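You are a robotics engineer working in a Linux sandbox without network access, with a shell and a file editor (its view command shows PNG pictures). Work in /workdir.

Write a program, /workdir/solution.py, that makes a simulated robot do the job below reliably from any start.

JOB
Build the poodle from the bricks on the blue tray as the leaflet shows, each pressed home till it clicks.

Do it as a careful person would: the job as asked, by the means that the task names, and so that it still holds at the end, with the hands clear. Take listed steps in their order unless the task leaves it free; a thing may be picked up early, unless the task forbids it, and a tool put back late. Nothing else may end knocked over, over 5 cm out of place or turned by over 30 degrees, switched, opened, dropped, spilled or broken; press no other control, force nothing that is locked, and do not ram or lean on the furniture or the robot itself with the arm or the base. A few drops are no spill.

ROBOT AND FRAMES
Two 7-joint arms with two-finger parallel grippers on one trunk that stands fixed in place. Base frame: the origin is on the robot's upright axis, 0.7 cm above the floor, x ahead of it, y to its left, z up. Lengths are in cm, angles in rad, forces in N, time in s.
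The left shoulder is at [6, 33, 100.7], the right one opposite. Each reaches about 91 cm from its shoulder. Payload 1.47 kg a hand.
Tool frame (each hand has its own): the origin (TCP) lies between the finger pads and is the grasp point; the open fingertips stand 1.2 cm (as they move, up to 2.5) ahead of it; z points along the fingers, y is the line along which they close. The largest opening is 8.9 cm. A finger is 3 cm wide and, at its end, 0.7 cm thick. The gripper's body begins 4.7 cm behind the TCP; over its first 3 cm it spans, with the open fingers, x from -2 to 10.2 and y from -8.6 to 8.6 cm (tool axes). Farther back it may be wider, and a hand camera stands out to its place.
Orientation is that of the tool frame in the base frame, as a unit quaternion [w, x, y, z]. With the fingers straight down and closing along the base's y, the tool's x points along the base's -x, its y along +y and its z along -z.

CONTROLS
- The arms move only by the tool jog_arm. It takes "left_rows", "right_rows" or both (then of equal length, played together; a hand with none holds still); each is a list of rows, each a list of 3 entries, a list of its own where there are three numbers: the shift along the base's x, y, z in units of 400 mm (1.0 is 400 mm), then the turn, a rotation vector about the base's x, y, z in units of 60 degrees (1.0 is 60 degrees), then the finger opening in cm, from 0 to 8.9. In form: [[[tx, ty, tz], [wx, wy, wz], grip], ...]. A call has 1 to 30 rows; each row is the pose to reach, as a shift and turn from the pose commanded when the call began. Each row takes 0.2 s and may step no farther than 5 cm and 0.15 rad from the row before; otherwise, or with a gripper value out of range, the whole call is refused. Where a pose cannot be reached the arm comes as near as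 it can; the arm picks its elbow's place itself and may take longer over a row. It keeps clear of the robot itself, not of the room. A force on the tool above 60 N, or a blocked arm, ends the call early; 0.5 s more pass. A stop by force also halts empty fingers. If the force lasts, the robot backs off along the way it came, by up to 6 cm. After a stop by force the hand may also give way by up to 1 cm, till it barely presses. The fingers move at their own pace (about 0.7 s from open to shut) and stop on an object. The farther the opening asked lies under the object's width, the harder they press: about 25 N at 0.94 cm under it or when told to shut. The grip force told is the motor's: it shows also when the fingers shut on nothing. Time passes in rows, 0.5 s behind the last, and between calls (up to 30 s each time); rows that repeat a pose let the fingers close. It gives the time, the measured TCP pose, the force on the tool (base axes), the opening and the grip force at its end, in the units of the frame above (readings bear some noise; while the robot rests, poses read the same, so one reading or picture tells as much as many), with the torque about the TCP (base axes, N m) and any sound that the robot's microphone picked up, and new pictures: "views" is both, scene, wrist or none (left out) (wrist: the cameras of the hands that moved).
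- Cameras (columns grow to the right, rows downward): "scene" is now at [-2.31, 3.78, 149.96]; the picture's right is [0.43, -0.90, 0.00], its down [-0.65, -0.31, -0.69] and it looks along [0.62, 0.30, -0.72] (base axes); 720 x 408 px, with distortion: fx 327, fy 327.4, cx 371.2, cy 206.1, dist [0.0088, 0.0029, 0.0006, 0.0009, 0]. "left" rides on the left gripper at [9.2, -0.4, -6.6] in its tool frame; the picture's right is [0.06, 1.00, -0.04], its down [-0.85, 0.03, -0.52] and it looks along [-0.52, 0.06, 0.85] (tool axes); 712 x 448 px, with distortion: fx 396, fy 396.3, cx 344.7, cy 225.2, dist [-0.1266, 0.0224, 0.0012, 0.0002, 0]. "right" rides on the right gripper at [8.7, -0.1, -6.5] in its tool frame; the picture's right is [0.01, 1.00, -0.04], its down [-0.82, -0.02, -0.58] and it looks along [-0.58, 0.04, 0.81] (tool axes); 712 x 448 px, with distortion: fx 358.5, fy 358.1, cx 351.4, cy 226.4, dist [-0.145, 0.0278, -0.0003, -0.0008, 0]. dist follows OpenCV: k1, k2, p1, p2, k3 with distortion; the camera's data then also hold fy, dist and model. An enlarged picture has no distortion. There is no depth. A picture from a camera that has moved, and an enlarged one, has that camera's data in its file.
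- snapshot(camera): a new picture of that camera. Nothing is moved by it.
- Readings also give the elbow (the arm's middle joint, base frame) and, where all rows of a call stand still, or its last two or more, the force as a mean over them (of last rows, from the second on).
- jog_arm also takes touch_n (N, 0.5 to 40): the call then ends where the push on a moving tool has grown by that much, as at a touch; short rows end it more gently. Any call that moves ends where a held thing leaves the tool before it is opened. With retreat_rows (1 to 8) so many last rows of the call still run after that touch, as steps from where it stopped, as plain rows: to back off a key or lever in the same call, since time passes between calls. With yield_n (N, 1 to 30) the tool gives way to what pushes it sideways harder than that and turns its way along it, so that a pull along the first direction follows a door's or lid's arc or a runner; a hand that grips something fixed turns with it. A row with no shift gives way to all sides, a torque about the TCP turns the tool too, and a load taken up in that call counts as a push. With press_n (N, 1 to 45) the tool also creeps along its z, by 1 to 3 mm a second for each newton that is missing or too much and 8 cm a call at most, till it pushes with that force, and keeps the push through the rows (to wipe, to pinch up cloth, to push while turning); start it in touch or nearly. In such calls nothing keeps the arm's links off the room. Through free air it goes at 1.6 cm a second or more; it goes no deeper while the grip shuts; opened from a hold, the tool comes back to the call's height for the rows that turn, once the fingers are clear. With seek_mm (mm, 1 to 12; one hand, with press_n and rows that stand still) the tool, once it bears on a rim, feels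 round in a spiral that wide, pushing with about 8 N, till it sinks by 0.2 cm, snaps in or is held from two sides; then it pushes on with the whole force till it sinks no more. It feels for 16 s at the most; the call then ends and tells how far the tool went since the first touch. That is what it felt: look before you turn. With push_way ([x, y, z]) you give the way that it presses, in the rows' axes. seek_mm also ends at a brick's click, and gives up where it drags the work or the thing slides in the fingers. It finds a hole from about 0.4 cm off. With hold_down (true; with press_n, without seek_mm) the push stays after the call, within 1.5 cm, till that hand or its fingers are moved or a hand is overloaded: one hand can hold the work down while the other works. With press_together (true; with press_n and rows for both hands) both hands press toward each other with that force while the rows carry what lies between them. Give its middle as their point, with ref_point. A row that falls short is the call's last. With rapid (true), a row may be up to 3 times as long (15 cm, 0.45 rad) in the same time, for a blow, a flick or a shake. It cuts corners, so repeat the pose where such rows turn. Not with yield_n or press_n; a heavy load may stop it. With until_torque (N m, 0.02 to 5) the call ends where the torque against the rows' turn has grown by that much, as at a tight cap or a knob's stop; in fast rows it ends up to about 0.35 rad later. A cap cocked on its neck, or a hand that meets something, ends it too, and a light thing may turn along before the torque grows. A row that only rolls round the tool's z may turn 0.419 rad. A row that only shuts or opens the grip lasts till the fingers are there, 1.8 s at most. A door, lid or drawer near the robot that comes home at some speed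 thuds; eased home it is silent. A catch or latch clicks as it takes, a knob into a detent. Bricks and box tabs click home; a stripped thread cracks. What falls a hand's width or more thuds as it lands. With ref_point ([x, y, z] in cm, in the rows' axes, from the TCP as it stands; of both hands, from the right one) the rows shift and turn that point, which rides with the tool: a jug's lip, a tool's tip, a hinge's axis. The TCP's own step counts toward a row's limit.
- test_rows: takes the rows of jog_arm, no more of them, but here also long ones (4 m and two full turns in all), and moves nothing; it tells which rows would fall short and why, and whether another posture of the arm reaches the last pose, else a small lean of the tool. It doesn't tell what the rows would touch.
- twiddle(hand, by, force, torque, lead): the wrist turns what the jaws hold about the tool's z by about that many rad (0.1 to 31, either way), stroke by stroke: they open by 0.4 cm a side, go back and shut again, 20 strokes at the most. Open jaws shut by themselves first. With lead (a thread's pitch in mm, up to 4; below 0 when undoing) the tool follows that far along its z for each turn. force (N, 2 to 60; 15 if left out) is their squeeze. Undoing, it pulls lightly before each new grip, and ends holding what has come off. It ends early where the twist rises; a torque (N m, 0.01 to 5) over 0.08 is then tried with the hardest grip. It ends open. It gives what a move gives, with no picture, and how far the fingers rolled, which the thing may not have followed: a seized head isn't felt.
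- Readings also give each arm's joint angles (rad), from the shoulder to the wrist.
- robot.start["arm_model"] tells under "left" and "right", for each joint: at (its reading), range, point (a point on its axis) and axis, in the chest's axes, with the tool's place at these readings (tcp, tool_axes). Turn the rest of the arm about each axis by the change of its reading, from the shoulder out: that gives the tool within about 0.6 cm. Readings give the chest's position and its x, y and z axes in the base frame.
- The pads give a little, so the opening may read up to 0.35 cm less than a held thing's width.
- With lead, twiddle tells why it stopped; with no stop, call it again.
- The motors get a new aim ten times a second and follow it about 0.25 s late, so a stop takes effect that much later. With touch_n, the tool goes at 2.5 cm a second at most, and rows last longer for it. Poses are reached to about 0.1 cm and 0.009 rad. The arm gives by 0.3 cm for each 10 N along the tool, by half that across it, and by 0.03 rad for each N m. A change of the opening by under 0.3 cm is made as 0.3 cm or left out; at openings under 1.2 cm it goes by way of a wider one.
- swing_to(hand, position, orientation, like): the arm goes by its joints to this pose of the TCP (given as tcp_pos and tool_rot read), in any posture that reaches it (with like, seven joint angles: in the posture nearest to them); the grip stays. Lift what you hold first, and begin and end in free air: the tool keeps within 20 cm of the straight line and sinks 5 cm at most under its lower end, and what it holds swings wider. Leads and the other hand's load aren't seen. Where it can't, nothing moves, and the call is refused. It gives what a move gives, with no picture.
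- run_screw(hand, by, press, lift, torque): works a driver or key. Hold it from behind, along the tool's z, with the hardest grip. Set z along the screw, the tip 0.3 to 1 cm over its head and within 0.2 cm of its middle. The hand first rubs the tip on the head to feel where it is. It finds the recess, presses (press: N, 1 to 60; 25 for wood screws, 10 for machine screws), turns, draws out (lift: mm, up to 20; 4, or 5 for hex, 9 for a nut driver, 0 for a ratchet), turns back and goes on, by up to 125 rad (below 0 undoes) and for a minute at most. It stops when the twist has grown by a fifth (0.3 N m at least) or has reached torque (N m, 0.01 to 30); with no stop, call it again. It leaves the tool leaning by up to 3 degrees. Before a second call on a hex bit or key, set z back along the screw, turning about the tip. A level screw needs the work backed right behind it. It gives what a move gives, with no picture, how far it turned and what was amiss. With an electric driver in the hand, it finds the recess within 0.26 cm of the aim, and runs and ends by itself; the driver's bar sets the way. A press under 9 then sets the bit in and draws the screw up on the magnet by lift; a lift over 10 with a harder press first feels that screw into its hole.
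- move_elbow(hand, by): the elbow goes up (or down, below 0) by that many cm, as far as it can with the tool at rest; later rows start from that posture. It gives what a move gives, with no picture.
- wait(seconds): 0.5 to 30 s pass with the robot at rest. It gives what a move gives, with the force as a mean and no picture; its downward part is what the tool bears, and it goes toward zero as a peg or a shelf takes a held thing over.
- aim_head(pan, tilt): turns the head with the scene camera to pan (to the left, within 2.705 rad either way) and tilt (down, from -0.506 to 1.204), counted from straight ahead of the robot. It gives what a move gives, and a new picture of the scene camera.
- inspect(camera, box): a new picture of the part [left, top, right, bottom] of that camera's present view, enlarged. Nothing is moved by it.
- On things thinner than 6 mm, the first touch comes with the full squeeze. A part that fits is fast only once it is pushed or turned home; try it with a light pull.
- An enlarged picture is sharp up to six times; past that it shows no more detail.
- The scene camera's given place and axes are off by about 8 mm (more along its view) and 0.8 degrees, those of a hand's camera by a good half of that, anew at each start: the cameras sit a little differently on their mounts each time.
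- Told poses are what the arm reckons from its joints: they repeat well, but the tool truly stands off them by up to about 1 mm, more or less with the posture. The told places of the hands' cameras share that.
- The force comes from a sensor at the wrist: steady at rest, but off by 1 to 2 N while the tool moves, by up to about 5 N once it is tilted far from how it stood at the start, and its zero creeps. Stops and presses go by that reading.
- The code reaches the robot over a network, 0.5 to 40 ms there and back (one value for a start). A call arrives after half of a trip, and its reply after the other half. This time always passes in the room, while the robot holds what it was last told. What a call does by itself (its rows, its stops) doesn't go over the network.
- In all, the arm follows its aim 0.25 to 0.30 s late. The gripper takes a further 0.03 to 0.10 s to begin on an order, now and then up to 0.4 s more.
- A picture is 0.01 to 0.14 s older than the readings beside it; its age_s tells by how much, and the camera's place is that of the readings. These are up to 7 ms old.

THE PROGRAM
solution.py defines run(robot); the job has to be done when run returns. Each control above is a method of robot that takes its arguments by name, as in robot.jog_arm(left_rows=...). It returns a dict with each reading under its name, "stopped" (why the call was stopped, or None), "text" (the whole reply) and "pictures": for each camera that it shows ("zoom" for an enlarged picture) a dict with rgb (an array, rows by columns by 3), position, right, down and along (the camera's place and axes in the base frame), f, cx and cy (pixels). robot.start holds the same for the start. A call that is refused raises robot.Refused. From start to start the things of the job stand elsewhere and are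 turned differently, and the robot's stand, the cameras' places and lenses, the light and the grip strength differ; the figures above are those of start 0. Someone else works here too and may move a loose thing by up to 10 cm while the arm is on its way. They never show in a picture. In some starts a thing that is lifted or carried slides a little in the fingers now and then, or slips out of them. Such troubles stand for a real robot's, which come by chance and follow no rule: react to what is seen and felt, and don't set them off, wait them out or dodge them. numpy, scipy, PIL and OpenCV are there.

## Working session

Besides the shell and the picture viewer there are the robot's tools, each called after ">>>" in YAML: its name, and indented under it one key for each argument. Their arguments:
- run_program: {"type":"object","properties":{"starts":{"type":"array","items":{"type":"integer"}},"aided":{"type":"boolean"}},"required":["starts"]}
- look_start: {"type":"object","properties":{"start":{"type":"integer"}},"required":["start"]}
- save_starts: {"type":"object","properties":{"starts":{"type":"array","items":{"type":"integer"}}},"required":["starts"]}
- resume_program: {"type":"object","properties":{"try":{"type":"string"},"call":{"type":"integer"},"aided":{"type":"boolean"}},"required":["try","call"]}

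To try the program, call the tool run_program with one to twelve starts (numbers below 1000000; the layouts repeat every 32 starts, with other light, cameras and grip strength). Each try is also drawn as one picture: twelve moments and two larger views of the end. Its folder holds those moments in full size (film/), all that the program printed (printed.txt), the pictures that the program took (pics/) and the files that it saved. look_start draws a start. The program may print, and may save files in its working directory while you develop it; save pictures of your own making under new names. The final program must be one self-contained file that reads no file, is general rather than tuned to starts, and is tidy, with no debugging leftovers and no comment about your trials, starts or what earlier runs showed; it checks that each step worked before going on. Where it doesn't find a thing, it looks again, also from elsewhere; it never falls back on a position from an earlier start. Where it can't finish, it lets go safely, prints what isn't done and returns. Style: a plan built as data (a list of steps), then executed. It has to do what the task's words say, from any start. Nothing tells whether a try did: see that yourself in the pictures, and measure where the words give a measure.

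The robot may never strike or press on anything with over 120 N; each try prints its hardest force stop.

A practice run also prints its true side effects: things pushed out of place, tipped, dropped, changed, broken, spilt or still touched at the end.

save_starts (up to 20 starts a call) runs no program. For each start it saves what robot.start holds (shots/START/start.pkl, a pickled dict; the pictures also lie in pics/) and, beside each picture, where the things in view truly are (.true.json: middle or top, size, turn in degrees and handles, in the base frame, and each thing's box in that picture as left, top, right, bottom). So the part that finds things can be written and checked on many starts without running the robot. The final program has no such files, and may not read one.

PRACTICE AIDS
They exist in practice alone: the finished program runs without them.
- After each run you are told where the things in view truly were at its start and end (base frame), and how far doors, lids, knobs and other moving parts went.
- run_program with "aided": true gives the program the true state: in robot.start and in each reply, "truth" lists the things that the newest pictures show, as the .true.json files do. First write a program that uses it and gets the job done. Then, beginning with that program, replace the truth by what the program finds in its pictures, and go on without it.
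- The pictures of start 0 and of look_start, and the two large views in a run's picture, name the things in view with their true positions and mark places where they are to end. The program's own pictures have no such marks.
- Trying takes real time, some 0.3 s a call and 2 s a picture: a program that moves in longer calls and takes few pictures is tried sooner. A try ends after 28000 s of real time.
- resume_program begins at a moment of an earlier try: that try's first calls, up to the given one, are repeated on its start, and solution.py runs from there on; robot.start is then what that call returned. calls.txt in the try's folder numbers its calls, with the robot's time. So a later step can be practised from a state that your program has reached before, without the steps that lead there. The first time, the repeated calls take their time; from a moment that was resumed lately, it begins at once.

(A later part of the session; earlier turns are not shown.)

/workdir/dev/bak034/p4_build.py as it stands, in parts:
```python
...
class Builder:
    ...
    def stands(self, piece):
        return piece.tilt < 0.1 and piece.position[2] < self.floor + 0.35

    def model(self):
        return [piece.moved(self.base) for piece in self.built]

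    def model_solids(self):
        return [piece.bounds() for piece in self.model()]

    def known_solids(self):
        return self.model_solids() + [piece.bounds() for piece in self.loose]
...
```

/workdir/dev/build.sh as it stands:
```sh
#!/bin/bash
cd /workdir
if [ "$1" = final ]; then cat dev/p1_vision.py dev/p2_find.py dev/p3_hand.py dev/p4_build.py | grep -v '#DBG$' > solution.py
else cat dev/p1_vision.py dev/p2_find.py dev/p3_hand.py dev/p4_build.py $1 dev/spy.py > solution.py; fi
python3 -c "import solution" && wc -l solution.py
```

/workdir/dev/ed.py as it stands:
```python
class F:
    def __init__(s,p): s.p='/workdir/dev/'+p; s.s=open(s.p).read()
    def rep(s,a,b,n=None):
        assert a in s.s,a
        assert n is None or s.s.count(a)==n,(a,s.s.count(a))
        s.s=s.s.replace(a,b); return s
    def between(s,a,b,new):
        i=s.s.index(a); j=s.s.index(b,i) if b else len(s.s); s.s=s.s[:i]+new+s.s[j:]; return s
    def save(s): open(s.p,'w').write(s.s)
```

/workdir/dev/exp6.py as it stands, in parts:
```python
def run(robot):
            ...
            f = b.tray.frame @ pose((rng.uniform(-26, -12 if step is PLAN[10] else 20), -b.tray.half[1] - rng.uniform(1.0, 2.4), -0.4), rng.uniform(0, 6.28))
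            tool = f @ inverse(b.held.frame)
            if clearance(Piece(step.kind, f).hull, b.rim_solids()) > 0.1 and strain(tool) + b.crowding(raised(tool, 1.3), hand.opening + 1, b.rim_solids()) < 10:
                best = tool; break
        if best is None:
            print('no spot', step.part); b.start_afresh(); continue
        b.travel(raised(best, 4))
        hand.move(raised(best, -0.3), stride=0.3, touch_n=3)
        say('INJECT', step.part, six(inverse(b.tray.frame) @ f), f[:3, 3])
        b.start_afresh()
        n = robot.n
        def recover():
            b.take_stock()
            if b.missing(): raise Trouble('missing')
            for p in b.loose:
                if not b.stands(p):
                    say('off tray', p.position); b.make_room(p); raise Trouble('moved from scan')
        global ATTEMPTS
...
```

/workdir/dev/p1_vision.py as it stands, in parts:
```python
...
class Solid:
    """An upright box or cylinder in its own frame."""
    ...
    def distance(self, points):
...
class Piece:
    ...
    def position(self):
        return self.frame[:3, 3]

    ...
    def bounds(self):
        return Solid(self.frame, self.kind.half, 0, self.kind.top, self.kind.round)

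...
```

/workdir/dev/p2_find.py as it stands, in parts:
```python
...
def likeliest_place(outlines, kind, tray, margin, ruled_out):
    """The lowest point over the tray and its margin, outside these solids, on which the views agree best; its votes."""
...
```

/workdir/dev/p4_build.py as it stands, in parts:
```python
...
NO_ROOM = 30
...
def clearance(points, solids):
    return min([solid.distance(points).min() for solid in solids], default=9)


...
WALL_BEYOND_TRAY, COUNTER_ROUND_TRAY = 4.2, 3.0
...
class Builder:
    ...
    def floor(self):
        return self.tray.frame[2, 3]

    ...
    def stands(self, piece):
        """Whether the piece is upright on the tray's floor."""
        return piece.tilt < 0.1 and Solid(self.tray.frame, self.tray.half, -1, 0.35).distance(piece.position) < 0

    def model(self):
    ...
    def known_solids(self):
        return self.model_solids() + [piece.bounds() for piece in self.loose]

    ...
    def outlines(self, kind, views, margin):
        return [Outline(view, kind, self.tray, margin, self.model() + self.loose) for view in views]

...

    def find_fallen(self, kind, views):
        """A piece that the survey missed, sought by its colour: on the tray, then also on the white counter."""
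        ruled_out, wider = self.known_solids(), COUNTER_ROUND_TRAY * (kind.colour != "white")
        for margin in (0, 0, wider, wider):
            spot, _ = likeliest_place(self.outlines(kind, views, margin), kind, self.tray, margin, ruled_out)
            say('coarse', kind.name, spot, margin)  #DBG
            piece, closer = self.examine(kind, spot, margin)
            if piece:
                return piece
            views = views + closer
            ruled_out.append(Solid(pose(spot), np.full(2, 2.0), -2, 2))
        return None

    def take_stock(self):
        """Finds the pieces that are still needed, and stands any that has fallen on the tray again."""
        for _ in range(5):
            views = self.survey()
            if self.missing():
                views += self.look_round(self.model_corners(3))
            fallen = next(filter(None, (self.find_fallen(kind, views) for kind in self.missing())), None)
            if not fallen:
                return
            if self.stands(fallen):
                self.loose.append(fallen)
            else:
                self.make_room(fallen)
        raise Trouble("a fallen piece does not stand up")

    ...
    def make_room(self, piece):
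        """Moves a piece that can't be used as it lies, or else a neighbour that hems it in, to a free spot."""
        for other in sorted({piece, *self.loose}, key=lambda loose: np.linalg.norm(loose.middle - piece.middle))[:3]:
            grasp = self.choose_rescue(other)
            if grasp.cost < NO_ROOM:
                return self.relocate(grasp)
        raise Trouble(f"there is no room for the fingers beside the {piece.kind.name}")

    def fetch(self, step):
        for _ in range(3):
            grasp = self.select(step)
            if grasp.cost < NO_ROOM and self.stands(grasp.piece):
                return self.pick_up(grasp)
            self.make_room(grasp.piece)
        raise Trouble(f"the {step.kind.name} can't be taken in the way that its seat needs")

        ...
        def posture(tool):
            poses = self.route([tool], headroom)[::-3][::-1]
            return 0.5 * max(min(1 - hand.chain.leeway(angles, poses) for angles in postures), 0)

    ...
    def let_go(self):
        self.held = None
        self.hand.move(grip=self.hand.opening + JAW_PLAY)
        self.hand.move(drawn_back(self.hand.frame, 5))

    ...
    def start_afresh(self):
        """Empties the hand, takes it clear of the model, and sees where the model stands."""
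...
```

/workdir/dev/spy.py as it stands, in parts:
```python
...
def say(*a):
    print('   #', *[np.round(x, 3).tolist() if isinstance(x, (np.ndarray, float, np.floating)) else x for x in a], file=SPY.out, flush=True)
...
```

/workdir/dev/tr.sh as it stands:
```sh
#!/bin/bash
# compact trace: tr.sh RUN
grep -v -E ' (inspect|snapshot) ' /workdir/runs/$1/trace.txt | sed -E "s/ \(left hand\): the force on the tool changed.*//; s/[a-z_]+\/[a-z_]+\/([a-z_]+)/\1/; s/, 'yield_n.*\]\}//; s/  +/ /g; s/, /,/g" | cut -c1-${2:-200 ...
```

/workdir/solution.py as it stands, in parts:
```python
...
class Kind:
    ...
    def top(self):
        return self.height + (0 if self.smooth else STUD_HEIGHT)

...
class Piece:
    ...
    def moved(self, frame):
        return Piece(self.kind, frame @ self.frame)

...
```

>>> run_program:
  starts: [352,355,361,381]
  aided: true

```text
start 352: the program crashed; ended at 65 s after 41 calls; force stops 0; side effects: brick tray is still touched; poodle is still touched; picture: runs/051_start352/film.png
truly, at the start (base frame, cm): white round brick middle [55.6, 46.9, 90.9], turned -125.0 degrees; white round brick middle [48.9, 8.8, 90.9], turned -25.0 degrees; pink two-by-two brick middle [64.2, 14.4, 90.9], turned 15.0 degrees; pink two-by-two brick middle [55.4, 12.4, 90.9], turned -133.0 degrees; pink two-by-six brick middle [61.5, 25.1, 90.9], turned 175.0 degrees; white two-by-three brick middle [59.7, 38.6, 90.9], turned -109.0 degrees; white round brick middle [46.3, 45.5, 90.9], turned -29.0 degrees; teal two-by-two building plate middle [64.1, 8.8, 90.2], turned 148.0 degrees; pink two-by-three brick middle [62.8, 46.3, 90.9], turned -149.0 degrees; black one-by-two building tile middle [39.0, 45.8, 90.0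], turned -59.0 degrees; white round brick middle [41.8, 8.0, 90.9], turned -72.0 degrees; red ring middle [61.6, -10.2, 100.2], turned -43.0 degrees; orange ring middle [61.6, -10.2, 98.1], turned -43.0 degrees; yellow ring middle [61.6, -10.2, 95.9], turned -43.0 degrees; green ring middle [61.6, -10.2, 93.8], turned -43.0 degrees; green base plate middle [45.0, 25.8, 90.2], turned -85.0 degrees
truly, at the end (base frame, cm): white round brick middle [48.9, 8.8, 90.9], turned -25.0 degrees; pink two-by-two brick middle [64.2, 14.4, 90.9], turned 15.0 degrees; pink two-by-two brick middle [55.4, 12.4, 90.9], turned -133.0 degrees; pink two-by-six brick middle [61.6, 25.1, 90.9], turned 175.0 degrees; white round brick middle [46.4, 45.5, 90.9], turned -29.0 degrees; teal two-by-two building plate middle [64.1, 8.8, 90.2], turned 148.0 degrees; black one-by-two building tile middle [32.7, 42.8, 90.7], turned -111.0 degrees; white round brick middle [41.8, 8.0, 90.9], turned -72.0 degrees; green base plate middle [45.0, 25.8, 90.2], turned -85.0 degrees; blue play tray middle [53.0, 26.7, 89.9], turned -85.0 degrees; red ring middle [61.6, -10.2, 100.2], turned -43.0 degrees; orange ring middle [61.6, -10.2, 98.1], turned -43.0 degrees; yellow ring middle [61.6, -10.2, 95.9], turned -43.0 degrees; top drawer middle [52.3, 9.3, 75.8], slid to 4.05 (shut 0.0, open 40.0); green ring middle [61.6, -10.2, 93.8], turned -43.0 degrees
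truly, parts that move: top drawer slides from 0 (shut) to 400 (open) mm: 40.5 at the start, 40.5 to 40.5 on the way, 40.5 at the end
Traceback (most recent call last):
  File "solution.py", line 1741, in run
    try: real_run(SPY)
         ~~~~~~~~^^^^^
  File "solution.py", line 1699, in run
    b.start_afresh()
    ~~~~~~~~~~~~~~^^
  File "solution.py", line 1638, in start_afresh
    self.empty_hand()
    ~~~~~~~~~~~~~~~^^
  File "solution.py", line 1631, in empty_hand
    self.set_down()
    ~~~~~~~~~~~~~^^
  File "solution.py", line 1464, in set_down
    say('set down', tool[:3, 3], 'lean', lean_of(tool), 'twist', twist_of(tool), 'tilt', held.moved(tool).tilt, cost, posture(tool))  #DBG
                                                                                                                ^^^^
NameError: name 'cost' is not defined

start 355: the program crashed; ended at 75 s after 42 calls; force stops 0; side effects: poodle is still touched; picture: runs/051_start355/film.png
truly, at the start (base frame, cm): white round brick middle [61.7, 34.6, 91.9], turned 13.0 degrees; white round brick middle [47.0, 1.2, 91.9], turned 65.0 degrees; pink two-by-two brick middle [61.1, 4.1, 91.9], turned -20.0 degrees; pink two-by-two brick middle [54.6, -1.7, 91.9], turned -61.0 degrees; pink two-by-six brick middle [64.4, 14.6, 91.9], turned 146.0 degrees; white two-by-three brick middle [67.6, 26.4, 91.9], turned 42.0 degrees; white round brick middle [56.2, 35.9, 91.9], turned 9.0 degrees; teal two-by-two building plate middle [63.5, -4.3, 91.3], turned 134.0 degrees; pink two-by-three brick middle [71.3, 33.3, 91.9], turned 122.0 degrees; black one-by-two building tile middle [47.8, 38.1, 91.1], turned -96.0 degrees; white round brick middle [40.8, 1.1, 91.9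], turned 114.0 degrees; toy box middle [56.2, -69.6, 105.0], turned -102.0 degrees; green base plate middle [48.1, 17.1, 91.3], turned -102.0 degrees; red ring middle [44.2, -18.5, 101.3], turned -159.0 degrees; orange ring middle [44.2, -18.5, 99.1], turned -159.0 degrees; yellow ring middle [44.2, -18.5, 97.0], turned -159.0 degrees
truly, at the end (base frame, cm): pink two-by-two brick middle [61.1, 4.1, 91.9], turned -20.0 degrees; pink two-by-two brick middle [54.6, -1.7, 91.9], turned -61.0 degrees; pink two-by-six brick middle [64.4, 14.6, 91.9], turned 146.0 degrees; teal two-by-two building plate middle [63.5, -4.3, 91.3], turned 134.0 degrees; black one-by-two building tile middle [41.6, 37.5, 90.7], turned 83.0 degrees; green base plate middle [48.1, 17.1, 91.3], turned -102.0 degrees; domino box middle [47.4, 21.0, 77.8], turned -102.0 degrees; blue play tray middle [56.0, 15.7, 90.9], turned -102.0 degrees; toy box middle [56.2, -69.6, 105.0], turned -102.0 degrees; red ring middle [44.2, -18.5, 101.3], turned -159.0 degrees; orange ring middle [44.2, -18.5, 99.1], turned -159.0 degrees; yellow ring middle [44.2, -18.5, 97.0], turned -159.0 degrees; green ring middle [44.2, -18.5, 94.9], turned -159.0 degrees; blue ring middle [44.2, -18.5, 92.7], turned -159.0 degrees; stacking rings middle [44.2, -18.5, 97.1], turned -159.0 degrees; top drawer middle [47.4, -0.1, 76.9], slid to 6.98 (shut 0.0, open 40.0)
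truly, parts that move: top drawer slides from 0 (shut) to 400 (open) mm: 69.8 at the start, 69.8 to 69.8 on the way, 69.8 at the end
Traceback (most recent call last):
  File "solution.py", line 1741, in run
    try: real_run(SPY)
         ~~~~~~~~^^^^^
  File "solution.py", line 1699, in run
    b.start_afresh()
    ~~~~~~~~~~~~~~^^
  File "solution.py", line 1638, in start_afresh
    self.empty_hand()
    ~~~~~~~~~~~~~~~^^
  File "solution.py", line 1631, in empty_hand
    self.set_down()
    ~~~~~~~~~~~~~^^
  File "solution.py", line 1464, in set_down
    say('set down', tool[:3, 3], 'lean', lean_of(tool), 'twist', twist_of(tool), 'tilt', held.moved(tool).tilt, cost, posture(tool))  #DBG
                                                                                                                ^^^^
NameError: name 'cost' is not defined

start 361: the program crashed; ended at 70 s after 42 calls; force stops 0; side effects: poodle is still touched; picture: runs/051_start361/film.png
truly, at the start (base frame, cm): white round brick middle [51.5, 57.8, 91.6], turned -149.0 degrees; white round brick middle [51.9, 19.5, 91.6], turned -110.0 degrees; pink two-by-two brick middle [64.7, 30.9, 91.6], turned 68.0 degrees; pink two-by-two brick middle [59.5, 20.9, 91.6], turned -81.0 degrees; pink two-by-six brick middle [61.2, 38.3, 91.6], turned 83.0 degrees; white two-by-three brick middle [58.4, 57.8, 91.6], turned 51.0 degrees; white round brick middle [46.2, 58.1, 91.6], turned 34.0 degrees; teal two-by-two building plate middle [64.4, 23.6, 90.9], turned 25.0 degrees; pink two-by-three brick middle [62.2, 51.4, 91.6], turned 108.0 degrees; black one-by-two building tile middle [37.0, 55.6, 90.7], turned 108.0 degrees; white round brick middle [44.8, 18.0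, 91.6], turned -130.0 degrees; red ring middle [55.7, -1.2, 100.2], turned -69.0 degrees; orange ring middle [55.7, -1.2, 98.2], turned -69.0 degrees; yellow ring middle [55.7, -1.2, 96.2], turned -69.0 degrees; green ring middle [55.7, -1.2, 94.2], turned -69.0 degrees; green base plate middle [45.5, 35.5, 90.9], turned -80.0 degrees
truly, at the end (base frame, cm): pink two-by-two brick middle [59.5, 20.9, 91.5], turned -81.0 degrees; pink two-by-six brick middle [61.2, 38.3, 91.5], turned 83.0 degrees; teal two-by-two building plate middle [64.4, 23.6, 90.9], turned 25.0 degrees; black one-by-two building tile middle [31.7, 51.8, 91.4], turned -110.0 degrees; green base plate middle [45.4, 35.5, 90.9], turned -80.0 degrees; blue play tray middle [53.4, 37.1, 90.6], turned -80.0 degrees; red ring middle [55.7, -1.2, 100.2], turned -69.0 degrees; top drawer middle [58.1, 20.4, 76.5], slid to 0.0 (shut 0.0, open 40.0); orange ring middle [55.7, -1.2, 98.2], turned -69.0 degrees
truly, parts that move: top drawer slides from 0 (shut) to 400 (open) mm: 0 at the start, 0 to 0 on the way, 0 at the end
Traceback (most recent call last):
  File "solution.py", line 1741, in run
    try: real_run(SPY)
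         ~~~~~~~~^^^^^
  File "solution.py", line 1699, in run
    b.start_afresh()
    ~~~~~~~~~~~~~~^^
  File "solution.py", line 1638, in start_afresh
    self.empty_hand()
    ~~~~~~~~~~~~~~~^^
  File "solution.py", line 1631, in empty_hand
    self.set_down()
    ~~~~~~~~~~~~~^^
  File "solution.py", line 1464, in set_down
    say('set down', tool[:3, 3], 'lean', lean_of(tool), 'twist', twist_of(tool), 'tilt', held.moved(tool).tilt, cost, posture(tool))  #DBG
                                                                                                                ^^^^
NameError: name 'cost' is not defined

start 381: the program crashed; ended at 80 s after 52 calls; force stops 0; side effects: poodle is still touched; picture: runs/051_start381/film.png
truly, at the start (base frame, cm): white round brick middle [64.1, 31.3, 91.5], turned -106.0 degrees; white round brick middle [52.7, -3.2, 91.5], turned 29.0 degrees; pink two-by-two brick middle [68.6, 2.6, 91.5], turned 59.0 degrees; pink two-by-two brick middle [57.8, -3.1, 91.5], turned -79.0 degrees; pink two-by-six brick middle [70.2, 13.7, 91.5], turned 15.0 degrees; white two-by-three brick middle [72.2, 30.7, 91.5], turned -79.0 degrees; white round brick middle [55.7, 34.7, 91.5], turned 104.0 degrees; teal two-by-two building plate middle [66.5, -6.4, 90.9], turned 52.0 degrees; pink two-by-three brick middle [70.7, 22.9, 91.5], turned 31.0 degrees; black one-by-two building tile middle [48.7, 35.6, 90.6], turned -62.0 degrees; white round brick middle [44.0, -1.1, 91.5], turned 33.0 degrees; green base plate middle [50.9, 14.1, 90.9], turned -96.0 degrees; red ring middle [53.9, -26.9, 100.2], turned -79.0 degrees; orange ring middle [53.9, -26.9, 98.2], turned -79.0 degrees; blue play tray middle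 [59.0, 13.4, 90.5], turned -96.0 degrees; yellow ring middle [53.9, -26.9, 96.2], turned -79.0 degrees
truly, at the end (base frame, cm): white round brick middle [64.1, 31.3, 91.5], turned -106.0 degrees; white round brick middle [52.7, -3.2, 91.5], turned 29.0 degrees; pink two-by-two brick middle [68.6, 2.6, 91.5], turned 59.0 degrees; pink two-by-two brick middle [57.8, -3.1, 91.5], turned -79.0 degrees; pink two-by-six brick middle [70.2, 13.7, 91.5], turned 15.0 degrees; white two-by-three brick middle [72.2, 30.7, 91.5], turned -79.0 degrees; pink two-by-three brick middle [70.7, 22.9, 91.5], turned 31.0 degrees; black one-by-two building tile middle [41.9, 33.3, 90.3], turned 11.0 degrees; white round brick middle [44.0, -1.1, 91.5], turned 33.0 degrees; green base plate middle [50.9, 14.1, 90.9], turned -96.0 degrees; domino box middle [49.5, 17.9, 77.5], turned -96.0 degrees; blue play tray middle [59.0, 13.4, 90.5], turned -96.0 degrees; red ring middle [53.9, -26.9, 100.2], turned -79.0 degrees; orange ring middle [53.9, -26.9, 98.2], turned -79.0 degrees; yellow ring middle [53.9, -26.9, 96.2], turned -79.0 degrees; green ring middle [53.9, -26.9, 94.2], turned -79.0 degrees
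truly, parts that move: top drawer slides from 0 (shut) to 400 (open) mm: 73.5 at the start, 73.5 to 73.5 on the way, 73.5 at the end
Traceback (most recent call last):
  File "solution.py", line 1741, in run
    try: real_run(SPY)
         ~~~~~~~~^^^^^
  File "solution.py", line 1699, in run
    b.start_afresh()
    ~~~~~~~~~~~~~~^^
  File "solution.py", line 1638, in start_afresh
    self.empty_hand()
    ~~~~~~~~~~~~~~~^^
  File "solution.py", line 1631, in empty_hand
    self.set_down()
    ~~~~~~~~~~~~~^^
  File "solution.py", line 1464, in set_down
    say('set down', tool[:3, 3], 'lean', lean_of(tool), 'twist', twist_of(tool), 'tilt', held.moved(tool).tilt, cost, posture(tool))  #DBG
                                                                                                                ^^^^
NameError: name 'cost' is not defined
```

```bash
cd /workdir/dev; python3 - <<'E'
from ed import F
F('p4_build.py').rep("held.moved(tool).tilt, cost, posture(tool))","held.moved(tool).tilt, posture(tool))",1).save()
F('exp6.py').rep("f[:3, 3])\n        b.start_afresh()","f[:3, 3])\n        b.let_go(); b.start_afresh()",1).save()
E
cat > names.py <<'E'
import symtable,builtins,sys,re
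src=open('/workdir/solution.py').read(); top=symtable.symtable(src,'s','exec')
defined={s.get_name() for s in top.get_symbols() if s.is_assigned() or s.is_imported() or s.is_namespace()}|set(dir(builtins))
def walk(t):
    for s in t.get_symbols():
        if s.is_global() and s.is_referenced() and s.get_name() not in defined: print('UNDEFINED',t.get_name(),s.get_name())
    for c in t.get_children(): walk(c)
walk(top)
for n in sorted(set(re.findall(r'def (\w+)',src))|{s.get_name() for s in top.get_symbols()}):
    if len(re.findall(r'\b'+n+r'\b',src))<2 and n not in dir(builtins): print('unused',n)
E
cd ..; dev/build.sh final; python3 dev/names.py; dev/build.sh dev/exp6.py; python3 dev/names.py
```

```text
1652 solution.py
UNDEFINED top self
unused run
1742 solution.py
UNDEFINED top self
UNDEFINED say SPY
UNDEFINED run SPY
unused __getattr__
unused _sys
```

>>> run_program:
  starts: [352,355,361,381]
  aided: true

```text
start 352: the program ran to its end; ended at 1253 s after 774 calls; force stops 0; side effects: none; picture: runs/052_start352/film.png
truly, at the start (base frame, cm): white round brick middle [55.6, 46.9, 90.9], turned -125.0 degrees; white round brick middle [48.9, 8.8, 90.9], turned -25.0 degrees; pink two-by-two brick middle [64.2, 14.4, 90.9], turned 15.0 degrees; pink two-by-two brick middle [55.4, 12.4, 90.9], turned -133.0 degrees; pink two-by-six brick middle [61.5, 25.1, 90.9], turned 175.0 degrees; white two-by-three brick middle [59.7, 38.6, 90.9], turned -109.0 degrees; white round brick middle [46.3, 45.5, 90.9], turned -29.0 degrees; teal two-by-two building plate middle [64.1, 8.8, 90.2], turned 148.0 degrees; pink two-by-three brick middle [62.8, 46.3, 90.9], turned -149.0 degrees; black one-by-two building tile middle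 [39.0, 45.8, 90.0], turned -59.0 degrees; white round brick middle [41.8, 8.0, 90.9], turned -72.0 degrees; red ring middle [61.6, -10.2, 100.2], turned -43.0 degrees; orange ring middle [61.6, -10.2, 98.1], turned -43.0 degrees; yellow ring middle [61.6, -10.2, 95.9], turned -43.0 degrees; green ring middle [61.6, -10.2, 93.8], turned -43.0 degrees; green base plate middle [45.0, 25.8, 90.2], turned -85.0 degrees
truly, at the end (base frame, cm): white round brick middle [55.7, 46.9, 90.9], turned -125.0 degrees; white round brick middle [49.0, 8.8, 90.9], turned -25.0 degrees; pink two-by-two brick middle [64.3, 14.4, 90.9], turned 15.0 degrees; pink two-by-two brick middle [55.4, 12.4, 90.9], turned -133.0 degrees; pink two-by-six brick middle [61.7, 25.1, 90.9], turned 175.0 degrees; white two-by-three brick middle [59.8, 38.5, 90.9], turned -109.0 degrees; white round brick middle [49.8, 41.4, 90.9], turned -137.0 degrees; teal two-by-two building plate middle [31.9, 49.4, 89.8], turned -5.0 degrees; pink two-by-three brick middle [63.0, 46.2, 90.9], turned -149.0 degrees; black one-by-two building tile middle [53.7, 32.7, 90.0], turned -130.0 degrees; white round brick middle [41.9, 8.1, 90.9], turned -72.0 degrees; green base plate middle [45.2, 25.8, 90.2], turned -85.0 degrees; blue play tray middle [53.1, 26.7, 89.9], turned -85.0 degrees; red ring middle [61.6, -10.2, 100.2], turned -43.0 degrees; orange ring middle [61.6, -10.2, 98.1], turned -43.0 degrees; yellow ring middle [61.6, -10.2, 95.9], turned -43.0 degrees
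truly, parts that move: top drawer slides from 0 (shut) to 400 (open) mm: 40.5 at the start, 40.5 to 40.5 on the way, 40.5 at the end
nose RECOVERED [-17.95 -19.03 -26.5 ] 63
recover: a fallen piece does not stand up
recover: a fallen piece does not stand up
collar LOST [-24.36 -19.21 170.1 ] recover failed 2 times

start 355: the program ran to its end; ended at 288 s after 191 calls; force stops 0; side effects: none; picture: runs/052_start355/film.png
truly, at the start (base frame, cm): white round brick middle [61.7, 34.6, 91.9], turned 13.0 degrees; white round brick middle [47.0, 1.2, 91.9], turned 65.0 degrees; pink two-by-two brick middle [61.1, 4.1, 91.9], turned -20.0 degrees; pink two-by-two brick middle [54.6, -1.7, 91.9], turned -61.0 degrees; pink two-by-six brick middle [64.4, 14.6, 91.9], turned 146.0 degrees; white two-by-three brick middle [67.6, 26.4, 91.9], turned 42.0 degrees; white round brick middle [56.2, 35.9, 91.9], turned 9.0 degrees; teal two-by-two building plate middle [63.5, -4.3, 91.3], turned 134.0 degrees; pink two-by-three brick middle [71.3, 33.3, 91.9], turned 122.0 degrees; black one-by-two building tile middle [47.8, 38.1, 91.1], turned -96.0 degrees; white round brick middle [40.8, 1.1, 91.9], turned 114.0 degrees; toy box middle [56.2, -69.6, 105.0], turned -102.0 degrees; green base plate middle [48.1, 17.1, 91.3], turned -102.0 degrees; red ring middle [44.2, -18.5, 101.3], turned -159.0 degrees; orange ring middle [44.2, -18.5, 99.1], turned -159.0 degrees; yellow ring middle [44.2, -18.5, 97.0], turned -159.0 degrees
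truly, at the end (base frame, cm): white round brick middle [61.7, 34.6, 91.9], turned 13.0 degrees; white round brick middle [47.0, 1.2, 91.9], turned 65.0 degrees; pink two-by-two brick middle [61.1, 4.1, 91.9], turned -20.0 degrees; pink two-by-two brick middle [54.6, -1.7, 91.9], turned -61.0 degrees; pink two-by-six brick middle [64.4, 14.6, 91.9], turned 146.0 degrees; white two-by-three brick middle [67.6, 26.4, 91.9], turned 42.0 degrees; white round brick middle [56.2, 35.9, 91.9], turned 9.0 degrees; teal two-by-two building plate middle [63.5, -4.3, 91.3], turned 134.0 degrees; pink two-by-three brick middle [71.3, 33.3, 91.9], turned 122.0 degrees; black one-by-two building tile middle [41.5, 37.5, 90.7], turned 82.0 degrees; white round brick middle [40.8, 1.1, 91.9], turned 114.0 degrees; toy box middle [56.2, -69.6, 105.0], turned -102.0 degrees; green base plate middle [48.1, 17.2, 91.3], turned -102.0 degrees; red ring middle [44.2, -18.5, 101.3], turned -159.0 degrees; orange ring middle [44.2, -18.5, 99.1], turned -159.0 degrees; blue play tray middle [56.0, 15.7, 90.9], turned -102.0 degrees
truly, parts that move: top drawer slides from 0 (shut) to 400 (open) mm: 69.8 at the start, 69.8 to 69.8 on the way, 69.8 at the end
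recover: missing
recover: missing
nose LOST [ -18.34  -18.74 -175.7 ] recover failed 2 times

start 361: the program ran to its end; ended at 445 s after 292 calls; force stops 0; side effects: none; picture: runs/052_start361/film.png
truly, at the start (base frame, cm): white round brick middle [51.5, 57.8, 91.6], turned -149.0 degrees; white round brick middle [51.9, 19.5, 91.6], turned -110.0 degrees; pink two-by-two brick middle [64.7, 30.9, 91.6], turned 68.0 degrees; pink two-by-two brick middle [59.5, 20.9, 91.6], turned -81.0 degrees; pink two-by-six brick middle [61.2, 38.3, 91.6], turned 83.0 degrees; white two-by-three brick middle [58.4, 57.8, 91.6], turned 51.0 degrees; white round brick middle [46.2, 58.1, 91.6], turned 34.0 degrees; teal two-by-two building plate middle [64.4, 23.6, 90.9], turned 25.0 degrees; pink two-by-three brick middle [62.2, 51.4, 91.6], turned 108.0 degrees; black one-by-two building tile middle [37.0, 55.6, 90.7], turned 108.0 degrees; white round brick middle [44.8, 18.0, 91.6], turned -130.0 degrees; red ring middle [55.7, -1.2, 100.2], turned -69.0 degrees; orange ring middle [55.7, -1.2, 98.2], turned -69.0 degrees; yellow ring middle [55.7, -1.2, 96.2], turned -69.0 degrees; green ring middle [55.7, -1.2, 94.2], turned -69.0 degrees; green base plate middle [45.5, 35.5, 90.9], turned -80.0 degrees
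truly, at the end (base frame, cm): white round brick middle [51.5, 57.8, 91.6], turned -149.0 degrees; white round brick middle [51.9, 19.5, 91.6], turned -110.0 degrees; pink two-by-two brick middle [64.7, 30.9, 91.6], turned 68.0 degrees; pink two-by-two brick middle [59.5, 20.9, 91.6], turned -81.0 degrees; pink two-by-six brick middle [61.2, 38.3, 91.6], turned 83.0 degrees; white two-by-three brick middle [58.4, 57.8, 91.6], turned 51.0 degrees; white round brick middle [46.2, 58.1, 91.6], turned 34.0 degrees; teal two-by-two building plate middle [38.0, 15.6, 90.5], turned -69.0 degrees; pink two-by-three brick middle [62.2, 51.4, 91.6], turned 108.0 degrees; black one-by-two building tile middle [54.3, 37.0, 90.7], turned -80.0 degrees; white round brick middle [44.9, 18.0, 91.6], turned -130.0 degrees; green base plate middle [45.5, 35.5, 90.9], turned -80.0 degrees; blue play tray middle [53.4, 37.1, 90.6], turned -80.0 degrees; red ring middle [55.7, -1.2, 100.2], turned -69.0 degrees; orange ring middle [55.7, -1.2, 98.2], turned -69.0 degrees
truly, parts that move: top drawer slides from 0 (shut) to 400 (open) mm: 0 at the start, 0 to 0 on the way, 0 at the end
recover: missing
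nose RECOVERED [-18.44 -18.57 149.8 ] 145
recover: the fingers did not close on the piece
recover: the fingers did not close on the piece
collar LOST [ 17.96 -18.92 -77.9 ] recover failed 2 times

start 381: the program ran to its end; ended at 617 s after 391 calls; force stops 0; side effects: none; picture: runs/052_start381/film.png
truly, at the start (base frame, cm): white round brick middle [64.1, 31.3, 91.5], turned -106.0 degrees; white round brick middle [52.7, -3.2, 91.5], turned 29.0 degrees; pink two-by-two brick middle [68.6, 2.6, 91.5], turned 59.0 degrees; pink two-by-two brick middle [57.8, -3.1, 91.5], turned -79.0 degrees; pink two-by-six brick middle [70.2, 13.7, 91.5], turned 15.0 degrees; white two-by-three brick middle [72.2, 30.7, 91.5], turned -79.0 degrees; white round brick middle [55.7, 34.7, 91.5], turned 104.0 degrees; teal two-by-two building plate middle [66.5, -6.4, 90.9], turned 52.0 degrees; pink two-by-three brick middle [70.7, 22.9, 91.5], turned 31.0 degrees; black one-by-two building tile middle [48.7, 35.6, 90.6], turned -62.0 degrees; white round brick middle [44.0, -1.1, 91.5], turned 33.0 degrees; green base plate middle [50.9, 14.1, 90.9], turned -96.0 degrees; red ring middle [53.9, -26.9, 100.2], turned -79.0 degrees; orange ring middle [53.9, -26.9, 98.2], turned -79.0 degrees; blue play tray middle [59.0, 13.4, 90.5], turned -96.0 degrees; yellow ring middle [53.9, -26.9, 96.2], turned -79.0 degrees
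truly, at the end (base frame, cm): white round brick middle [64.4, 31.1, 91.5], turned -107.0 degrees; white round brick middle [52.7, -3.3, 91.5], turned 29.0 degrees; pink two-by-two brick middle [68.8, 2.4, 91.5], turned 59.0 degrees; pink two-by-two brick middle [61.0, 22.2, 91.5], turned -96.0 degrees; pink two-by-six brick middle [70.4, 13.5, 91.5], turned 14.0 degrees; white two-by-three brick middle [72.5, 30.5, 91.5], turned -79.0 degrees; white round brick middle [56.1, 34.6, 91.5], turned 104.0 degrees; teal two-by-two building plate middle [59.2, 4.3, 90.9], turned -95.0 degrees; pink two-by-three brick middle [70.9, 22.7, 91.5], turned 31.0 degrees; black one-by-two building tile middle [60.2, 13.2, 90.6], turned 85.0 degrees; white round brick middle [44.1, -1.1, 91.5], turned 33.0 degrees; green base plate middle [51.1, 14.0, 90.9], turned -96.0 degrees; red ring middle [53.9, -26.9, 100.2], turned -79.0 degrees; blue play tray middle [59.1, 13.3, 90.5], turned -96.0 degrees; orange ring middle [53.9, -26.9, 98.2], turned -79.0 degrees; yellow ring middle [53.9, -26.9, 96.2], turned -79.0 degrees
truly, parts that move: top drawer slides from 0 (shut) to 400 (open) mm: 73.5 at the start, 73.5 to 73.5 on the way, 73.5 at the end
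nose RECOVERED [-18.1  -19.18 106.8 ] 68
collar RECOVERED [-20.57 -19.16 167.8 ] 69
nose RECOVERED [-17.59 -18.91 -57.  ] 67
hind leg RECOVERED [  14.85  -18.97 -174.9 ] 63
```

```bash
cd /workdir; for s in 355 361; do echo == $s; dev/tr.sh 052_start$s 140 | sed -n '/INJECT/,$p' | grep -E '# (INJECT|coarse|close|fallen|grasp|stopped|TROUBLE|set down)|close_on' | head -42; done; echo == 352;  dev/tr.sh 052_start352 140 | sed -n '/INJECT collar/,$p' | grep -E '# (INJECT|coarse|close|fallen|grasp|stopped|TROUBLE|set down)' | head -12
```

```text
== 355
 # INJECT nose [-18.34,-18.74,-0.4,-0.0,-0.0,-175.7] [41.555,37.466,90.332]
 # coarse black 1x2 tile [46.321,2.783,91.132] 0
 # close [45.11,-1.05,97.132] 0.9120000004768372
 # coarse black 1x2 tile [47.723,1.672,93.532] 0
 # close [42.615,0.698,92.332] 0.722000002861023
 # coarse black 1x2 tile [41.14,2.437,93.532] 3.0
 # close [41.058,2.046,93.532] 0.8349999785423279
 # coarse black 1x2 tile [40.257,0.17,93.532] 3.0
 # close [41.058,2.046,93.532] 0.7630000114440918
 # TROUBLE missing
 # coarse black 1x2 tile [46.321,2.783,91.132] 0
 # close [45.11,-1.05,97.132] 0.9739999771118164
 # coarse black 1x2 tile [41.832,0.862,93.532] 0
 # close [47.723,1.672,93.532] 0.6759999990463257
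 # coarse black 1x2 tile [47.96,1.827,93.532] 3.0
 # close [42.461,0.935,91.732] 0.949999988079071
 # coarse black 1x2 tile [39.72,1.508,93.532] 3.0
 # close [47.878,1.436,93.532] 0.7260000109672546
 # TROUBLE missing
== 361
 # INJECT nose [-18.44,-18.57,-0.4,0.0,0.0,149.8] [31.703,51.752,89.982]
 # coarse black 1x2 tile [51.219,20.449,93.182] 0
 # close [45.988,17.889,93.182] 0.5960000157356262
 # coarse black 1x2 tile [43.555,17.861,93.182] 0
 # close [45.594,17.819,93.182] 0.5230000019073486
 # coarse black 1x2 tile [45.756,18.051,93.182] 3.0
 # close [35.855,21.159,90.782] 0.46000000834465027
 # coarse black 1x2 tile [52.197,18.388,93.182] 3.0
 # close [45.826,17.657,93.182] 0.5630000233650208
 # TROUBLE missing
 # coarse black 1x2 tile [51.219,20.449,93.182] 0
 # close [45.988,17.889,93.182] 0.6380000114440918
 # coarse black 1x2 tile [45.988,17.889,93.182] 0
 # close [45.594,17.819,93.182] 0.5040000081062317
 # coarse black 1x2 tile [52.197,18.388,93.182] 3.0
 # close [45.826,17.657,93.182] 0.5669999718666077
 # coarse black 1x2 tile [31.439,50.438,90.782] 3.0
 # close [31.692,51.296,90.782] 3.489000082015991
 # fallen [31.642,51.713,90.264] tilt 0.254 0.803 300
 # grasp [-1.35,0.0,-2.62,0.1,-0.1,-90.0] cost 1.691 twist -1.586 over -34.809
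185 279.8 close_on {'touch_n': 3} d=[0.02,0.0,-2.69] g=4.1 p [30.38,52.21,92.58] F [0.0,-0.2,-0.3] w 4.08 
 # stopped short by 0.018
186 280.8 close_on d=[0.0,0.0,0.0] g=0.0 p [30.38,52.21,92.59] F [-0.3,-0.5,0.4] w 3.15 
 # set down [52.871,36.797,93.024] lean [0.002,-0.001,0.0] twist -0.446 tilt 0.0 0.0
 # grasp [0.0,0.0,-2.56,0.0,0.0,0.0] cost 0.03 twist 1.619 over -9.428
198 304.1 close_on {'touch_n': 3} d=[0.0,-0.01,-3.35] g=4.1 p [64.32,23.6,92.83] F [-0.5,-0.5,0.6] w 4.08 ["stopped in row 12
 # stopped short by -0.117
199 304.9 close_on d=[-0.0,-0.0,0.18] g=4.1 p [64.34,23.61,93.01] F [-0.3,-0.4,0.3] w 4.08 
200 305.9 close_on d=[0.0,0.0,0.0] g=0.0 p [64.34,23.61,93.02] F [-0.3,-0.2,0.3] w 3.15 
 # INJECT collar [17.96,-18.92,-0.4,0.0,0.0,-77.9] [37.758,15.853,89.982]
 # coarse teal 2x2 plate [43.625,17.467,93.182] 0
 # close [41.558,8.565,91.382] 0.32499998807907104
 # coarse teal 2x2 plate [42.345,8.706,92.582] 0
 # close [32.023,59.685,90.782] 0.0
 # coarse teal 2x2 plate [38.021,15.857,90.782] 3.0
 # close [38.021,15.857,90.782] 3.7730000019073486
 # fallen [37.757,15.786,90.516] tilt 0.261 0.715 972
 # grasp [-0.45,0.0,-2.83,0.2,-0.0,-180.0] cost 0.383 twist 0.351 over -30.818
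265 407.9 close_on {'touch_n': 3} d=[-0.01,-0.02,-2.48] g=4.1 p [37.32,15.62,92.83] F [0.0,-0.2,0.2] w 4.05 
 # stopped short by 0.017
266 408.9 close_on d=[0.0,0.0,0.0] g=0.0 p [37.39,15.56,93.1] F [-0.2,-0.1,5.4] w 2.52 
 # TROUBLE the fingers did not close on the piece
== 352
 # INJECT collar [-24.36,-19.21,-0.4,0.0,0.0,170.1] [31.837,49.22,89.382]
 # coarse teal 2x2 plate [46.189,43.963,91.982] 0
 # close [40.104,44.609,100.982] 0.453000009059906
 # coarse teal 2x2 plate [58.51,36.661,92.582] 0
 # close [59.27,37.132,92.582] 0.7879999876022339
 # coarse teal 2x2 plate [31.879,48.874,90.182] 3.0
 # close [32.204,49.707,90.182] 3.194999933242798
 # fallen [31.919,49.452,89.963] tilt 0.398 0.754 938
 # grasp [-0.0,-0.0,-3.04,-0.2,0.1,-138.5] cost 0.0 twist -0.507 over -24.91
 # stopped short by -0.002
 # set down [49.829,41.432,92.834] lean [0.003,-0.003,0.0] twist 0.931 tilt 0.0 0.0
 # coarse teal 2x2 plate [49.779,39.875,91.982] 0
```

```bash
cd /workdir/dev; python3 - <<'E'
from ed import F
f=F('p4_build.py')
f.rep('''        """Whether the piece is upright on the tray's floor."""
        return piece.tilt < 0.1 and Solid(self.tray.frame, self.tray.half, -1, 0.35).distance(piece.position) < 0
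''','''        return piece.tilt < 0.1 and piece.position[2] < self.floor + 0.35

    @property
    def over_tray(self):
        return replace(self.tray, low=-1, high=20)

    def stands_on_tray(self, piece):
        return self.stands(piece) and self.over_tray.distance(piece.position) < 0
''',1)
f.rep('if self.stands(fallen):','if self.stands_on_tray(fallen):',1)
f.rep('if grasp.cost < NO_ROOM and self.stands(grasp.piece):','if grasp.cost < NO_ROOM and self.stands_on_tray(grasp.piece):',1)
f.between('    def find_fallen(','            say(','''    def find_fallen(self, kind, views):
        """A piece that the survey missed, sought by its colour on the tray and on the white counter round it."""
        ruled_out = self.known_solids()
        for margin in [0] * 3 if kind.colour == "white" else [0, COUNTER_ROUND_TRAY] * 3:
            spot, _ = likeliest_place(self.outlines(kind, views, margin), kind, self.tray, margin,
                                      ruled_out + [self.over_tray] * (margin > 0))
''')
f.rep('''        for other in sorted({piece, *self.loose}, key=lambda loose: np.linalg.norm(loose.middle - piece.middle))[:3]:
''','''        near = {other for other in self.loose if clearance(other.hull, [piece.bounds()]) < 3}
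        for other in sorted({piece, *near}, key=lambda loose: np.linalg.norm(loose.middle - piece.middle)):
''',1)
f.save()
E
cd ..; dev/build.sh dev/exp6.py; python3 dev/names.py; sed -n '/def find_fallen/,/def take_stock/p' dev/p4_build.py
```

```text
1750 solution.py
UNDEFINED top self
UNDEFINED say SPY
UNDEFINED run SPY
unused __getattr__
unused _sys
    def find_fallen(self, kind, views):
        """A piece that the survey missed, sought by its colour on the tray and on the white counter round it."""
        ruled_out = self.known_solids()
        for margin in [0] * 3 if kind.colour == "white" else [0, COUNTER_ROUND_TRAY] * 3:
            spot, _ = likeliest_place(self.outlines(kind, views, margin), kind, self.tray, margin,
                                      ruled_out + [self.over_tray] * (margin > 0))
            say('coarse', kind.name, spot, margin)  #DBG
            piece, closer = self.examine(kind, spot, margin)
            if piece:
                return piece
            views = views + closer
            ruled_out.append(Solid(pose(spot), np.full(2, 2.0), -2, 2))
        return None

    def take_stock(self):
```

>>> run_program:
  starts: [355,361,366]
  aided: true

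```text
start 355: the program ran to its end; ended at 569 s after 359 calls; force stops 0; side effects: none; picture: runs/053_start355/film.png
truly, at the start (base frame, cm): white round brick middle [61.7, 34.6, 91.9], turned 13.0 degrees; white round brick middle [47.0, 1.2, 91.9], turned 65.0 degrees; pink two-by-two brick middle [61.1, 4.1, 91.9], turned -20.0 degrees; pink two-by-two brick middle [54.6, -1.7, 91.9], turned -61.0 degrees; pink two-by-six brick middle [64.4, 14.6, 91.9], turned 146.0 degrees; white two-by-three brick middle [67.6, 26.4, 91.9], turned 42.0 degrees; white round brick middle [56.2, 35.9, 91.9], turned 9.0 degrees; teal two-by-two building plate middle [63.5, -4.3, 91.3], turned 134.0 degrees; pink two-by-three brick middle [71.3, 33.3, 91.9], turned 122.0 degrees; black one-by-two building tile middle [47.8, 38.1, 91.1], turned -96.0 degrees; white round brick middle [40.8, 1.1, 91.9], turned 114.0 degrees; toy box middle [56.2, -69.6, 105.0], turned -102.0 degrees; green base plate middle [48.1, 17.1, 91.3], turned -102.0 degrees; red ring middle [44.2, -18.5, 101.3], turned -159.0 degrees; orange ring middle [44.2, -18.5, 99.1], turned -159.0 degrees; yellow ring middle [44.2, -18.5, 97.0], turned -159.0 degrees
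truly, at the end (base frame, cm): white round brick middle [62.0, 34.5, 91.9], turned 13.0 degrees; white round brick middle [47.2, 1.3, 91.9], turned 65.0 degrees; pink two-by-two brick middle [61.1, 5.4, 91.9], turned -102.0 degrees; pink two-by-two brick middle [54.7, -1.7, 91.9], turned -61.0 degrees; pink two-by-six brick middle [64.6, 14.5, 91.9], turned 146.0 degrees; white two-by-three brick middle [68.0, 26.3, 91.9], turned 41.0 degrees; white round brick middle [56.6, 35.8, 91.9], turned 9.0 degrees; teal two-by-two building plate middle [59.0, 24.3, 91.3], turned -102.0 degrees; pink two-by-three brick middle [71.6, 33.1, 91.9], turned 122.0 degrees; black one-by-two building tile middle [56.5, 12.5, 91.1], turned 123.0 degrees; white round brick middle [40.9, 1.2, 91.9], turned 113.0 degrees; toy box middle [56.2, -69.6, 105.0], turned -102.0 degrees; green base plate middle [48.3, 17.1, 91.3], turned -102.0 degrees; red ring middle [44.2, -18.5, 101.3], turned -159.0 degrees; orange ring middle [44.2, -18.5, 99.1], turned -159.0 degrees; blue play tray middle [56.3, 15.6, 90.9], turned -102.0 degrees
truly, parts that move: top drawer slides from 0 (shut) to 400 (open) mm: 69.8 at the start, 69.8 to 69.8 on the way, 69.8 at the end
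nose RECOVERED [ -18.34  -18.74 -175.7 ] 61
fetch: the teal 2x2 plate is no longer where it was
collar RECOVERED [-12.03 -19.34  20.7 ] 55
nose RECOVERED [-15.02 -18.84 116.  ] 58
hind leg RECOVERED [-17.09 -18.97 172.5 ] 54

start 361: the program ran to its end; ended at 536 s after 332 calls; force stops 0; side effects: none; picture: runs/053_start361/film.png
truly, at the start (base frame, cm): white round brick middle [51.5, 57.8, 91.6], turned -149.0 degrees; white round brick middle [51.9, 19.5, 91.6], turned -110.0 degrees; pink two-by-two brick middle [64.7, 30.9, 91.6], turned 68.0 degrees; pink two-by-two brick middle [59.5, 20.9, 91.6], turned -81.0 degrees; pink two-by-six brick middle [61.2, 38.3, 91.6], turned 83.0 degrees; white two-by-three brick middle [58.4, 57.8, 91.6], turned 51.0 degrees; white round brick middle [46.2, 58.1, 91.6], turned 34.0 degrees; teal two-by-two building plate middle [64.4, 23.6, 90.9], turned 25.0 degrees; pink two-by-three brick middle [62.2, 51.4, 91.6], turned 108.0 degrees; black one-by-two building tile middle [37.0, 55.6, 90.7], turned 108.0 degrees; white round brick middle [44.8, 18.0, 91.6], turned -130.0 degrees; red ring middle [55.7, -1.2, 100.2], turned -69.0 degrees; orange ring middle [55.7, -1.2, 98.2], turned -69.0 degrees; yellow ring middle [55.7, -1.2, 96.2], turned -69.0 degrees; green ring middle [55.7, -1.2, 94.2], turned -69.0 degrees; green base plate middle [45.5, 35.5, 90.9], turned -80.0 degrees
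truly, at the end (base frame, cm): white round brick middle [51.5, 57.8, 91.6], turned -149.0 degrees; white round brick middle [52.0, 19.5, 91.6], turned -110.0 degrees; pink two-by-two brick middle [64.8, 30.9, 91.6], turned 68.0 degrees; pink two-by-two brick middle [52.8, 46.0, 91.6], turned -80.0 degrees; pink two-by-six brick middle [61.2, 38.3, 91.6], turned 83.0 degrees; white two-by-three brick middle [58.5, 57.8, 91.6], turned 51.0 degrees; white round brick middle [46.3, 58.1, 91.6], turned 34.0 degrees; teal two-by-two building plate middle [55.8, 28.2, 90.9], turned 10.0 degrees; pink two-by-three brick middle [62.2, 51.4, 91.6], turned 108.0 degrees; black one-by-two building tile middle [54.3, 36.9, 90.7], turned 100.0 degrees; white round brick middle [44.9, 18.0, 91.6], turned -130.0 degrees; green base plate middle [45.6, 35.5, 90.9], turned -80.0 degrees; blue play tray middle [53.4, 37.1, 90.6], turned -80.0 degrees; red ring middle [55.7, -1.2, 100.2], turned -69.0 degrees; orange ring middle [55.7, -1.2, 98.2], turned -69.0 degrees
truly, parts that move: top drawer slides from 0 (shut) to 400 (open) mm: 0 at the start, 0 to 0 on the way, 0 at the end
nose RECOVERED [-18.44 -18.58 149.8 ] 55
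collar RECOVERED [ 17.96 -18.93 -77.9 ] 53
nose RECOVERED [ -14.01  -18.9  -102.9 ] 57
hind leg RECOVERED [  3.49 -18.93 -90.8 ] 53

start 366: the program ran to its end; ended at 711 s after 431 calls; force stops 0; side effects: none; picture: runs/053_start366/film.png
truly, at the start (base frame, cm): white round brick middle [63.5, 32.0, 92.0], turned -68.0 degrees; white round brick middle [47.1, -2.0, 92.0], turned 52.0 degrees; pink two-by-two brick middle [61.9, -0.7, 92.0], turned -170.0 degrees; pink two-by-two brick middle [54.8, -1.1, 92.0], turned -82.0 degrees; pink two-by-six brick middle [63.5, 10.2, 92.0], turned 92.0 degrees; white two-by-three brick middle [66.8, 19.6, 92.0], turned 178.0 degrees; white round brick middle [58.3, 31.8, 92.0], turned 7.0 degrees; teal two-by-two building plate middle [59.2, -5.8, 91.3], turned -141.0 degrees; pink two-by-three brick middle [69.6, 30.0, 92.0], turned -115.0 degrees; black one-by-two building tile middle [49.5, 36.3, 91.1], turned -125.0 degrees; white round brick middle [39.7, 0.0, 92.0], turned -97.0 degrees; red ring middle [45.8, -26.9, 100.6], turned -114.0 degrees; orange ring middle [45.8, -26.9, 98.6], turned -114.0 degrees; yellow ring middle [45.8, -26.9, 96.6], turned -114.0 degrees; green ring middle [45.8, -26.9, 94.6], turned -114.0 degrees; blue ring middle [45.8, -26.9, 92.6], turned -114.0 degrees
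truly, at the end (base frame, cm): white round brick middle [59.2, 18.4, 92.0], turned 36.0 degrees; white round brick middle [47.3, -2.0, 92.0], turned 52.0 degrees; pink two-by-two brick middle [62.1, -0.7, 92.0], turned -170.0 degrees; pink two-by-two brick middle [54.6, 0.9, 92.0], turned -15.0 degrees; pink two-by-six brick middle [63.7, 10.2, 92.0], turned 92.0 degrees; white two-by-three brick middle [67.1, 19.6, 92.0], turned 178.0 degrees; white round brick middle [58.6, 31.8, 92.0], turned 7.0 degrees; teal two-by-two building plate middle [49.8, 30.1, 91.3], turned -14.0 degrees; pink two-by-three brick middle [69.9, 30.0, 92.0], turned -115.0 degrees; black one-by-two building tile middle [56.8, 9.6, 91.1], turned 75.0 degrees; white round brick middle [39.9, 0.0, 92.0], turned -97.0 degrees; red ring middle [45.8, -26.9, 100.6], turned -114.0 degrees; orange ring middle [45.8, -26.9, 98.6], turned -114.0 degrees; yellow ring middle [45.8, -26.9, 96.6], turned -114.0 degrees; green ring middle [45.8, -26.9, 94.6], turned -114.0 degrees; blue ring middle [45.8, -26.9, 92.6], turned -114.0 degrees
truly, parts that move: top drawer slides from 0 (shut) to 400 (open) mm: 0 at the start, 0 to 0 on the way, 0 at the end
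nose RECOVERED [-17.97 -19.06 -16.2 ] 58
collar RECOVERED [-14.06 -19.01 174.4 ] 103
nose RECOVERED [ -16.74  -19.11 -171.6 ] 100
hind leg RECOVERED [ 15.43 -19.18  16.5 ] 56
```

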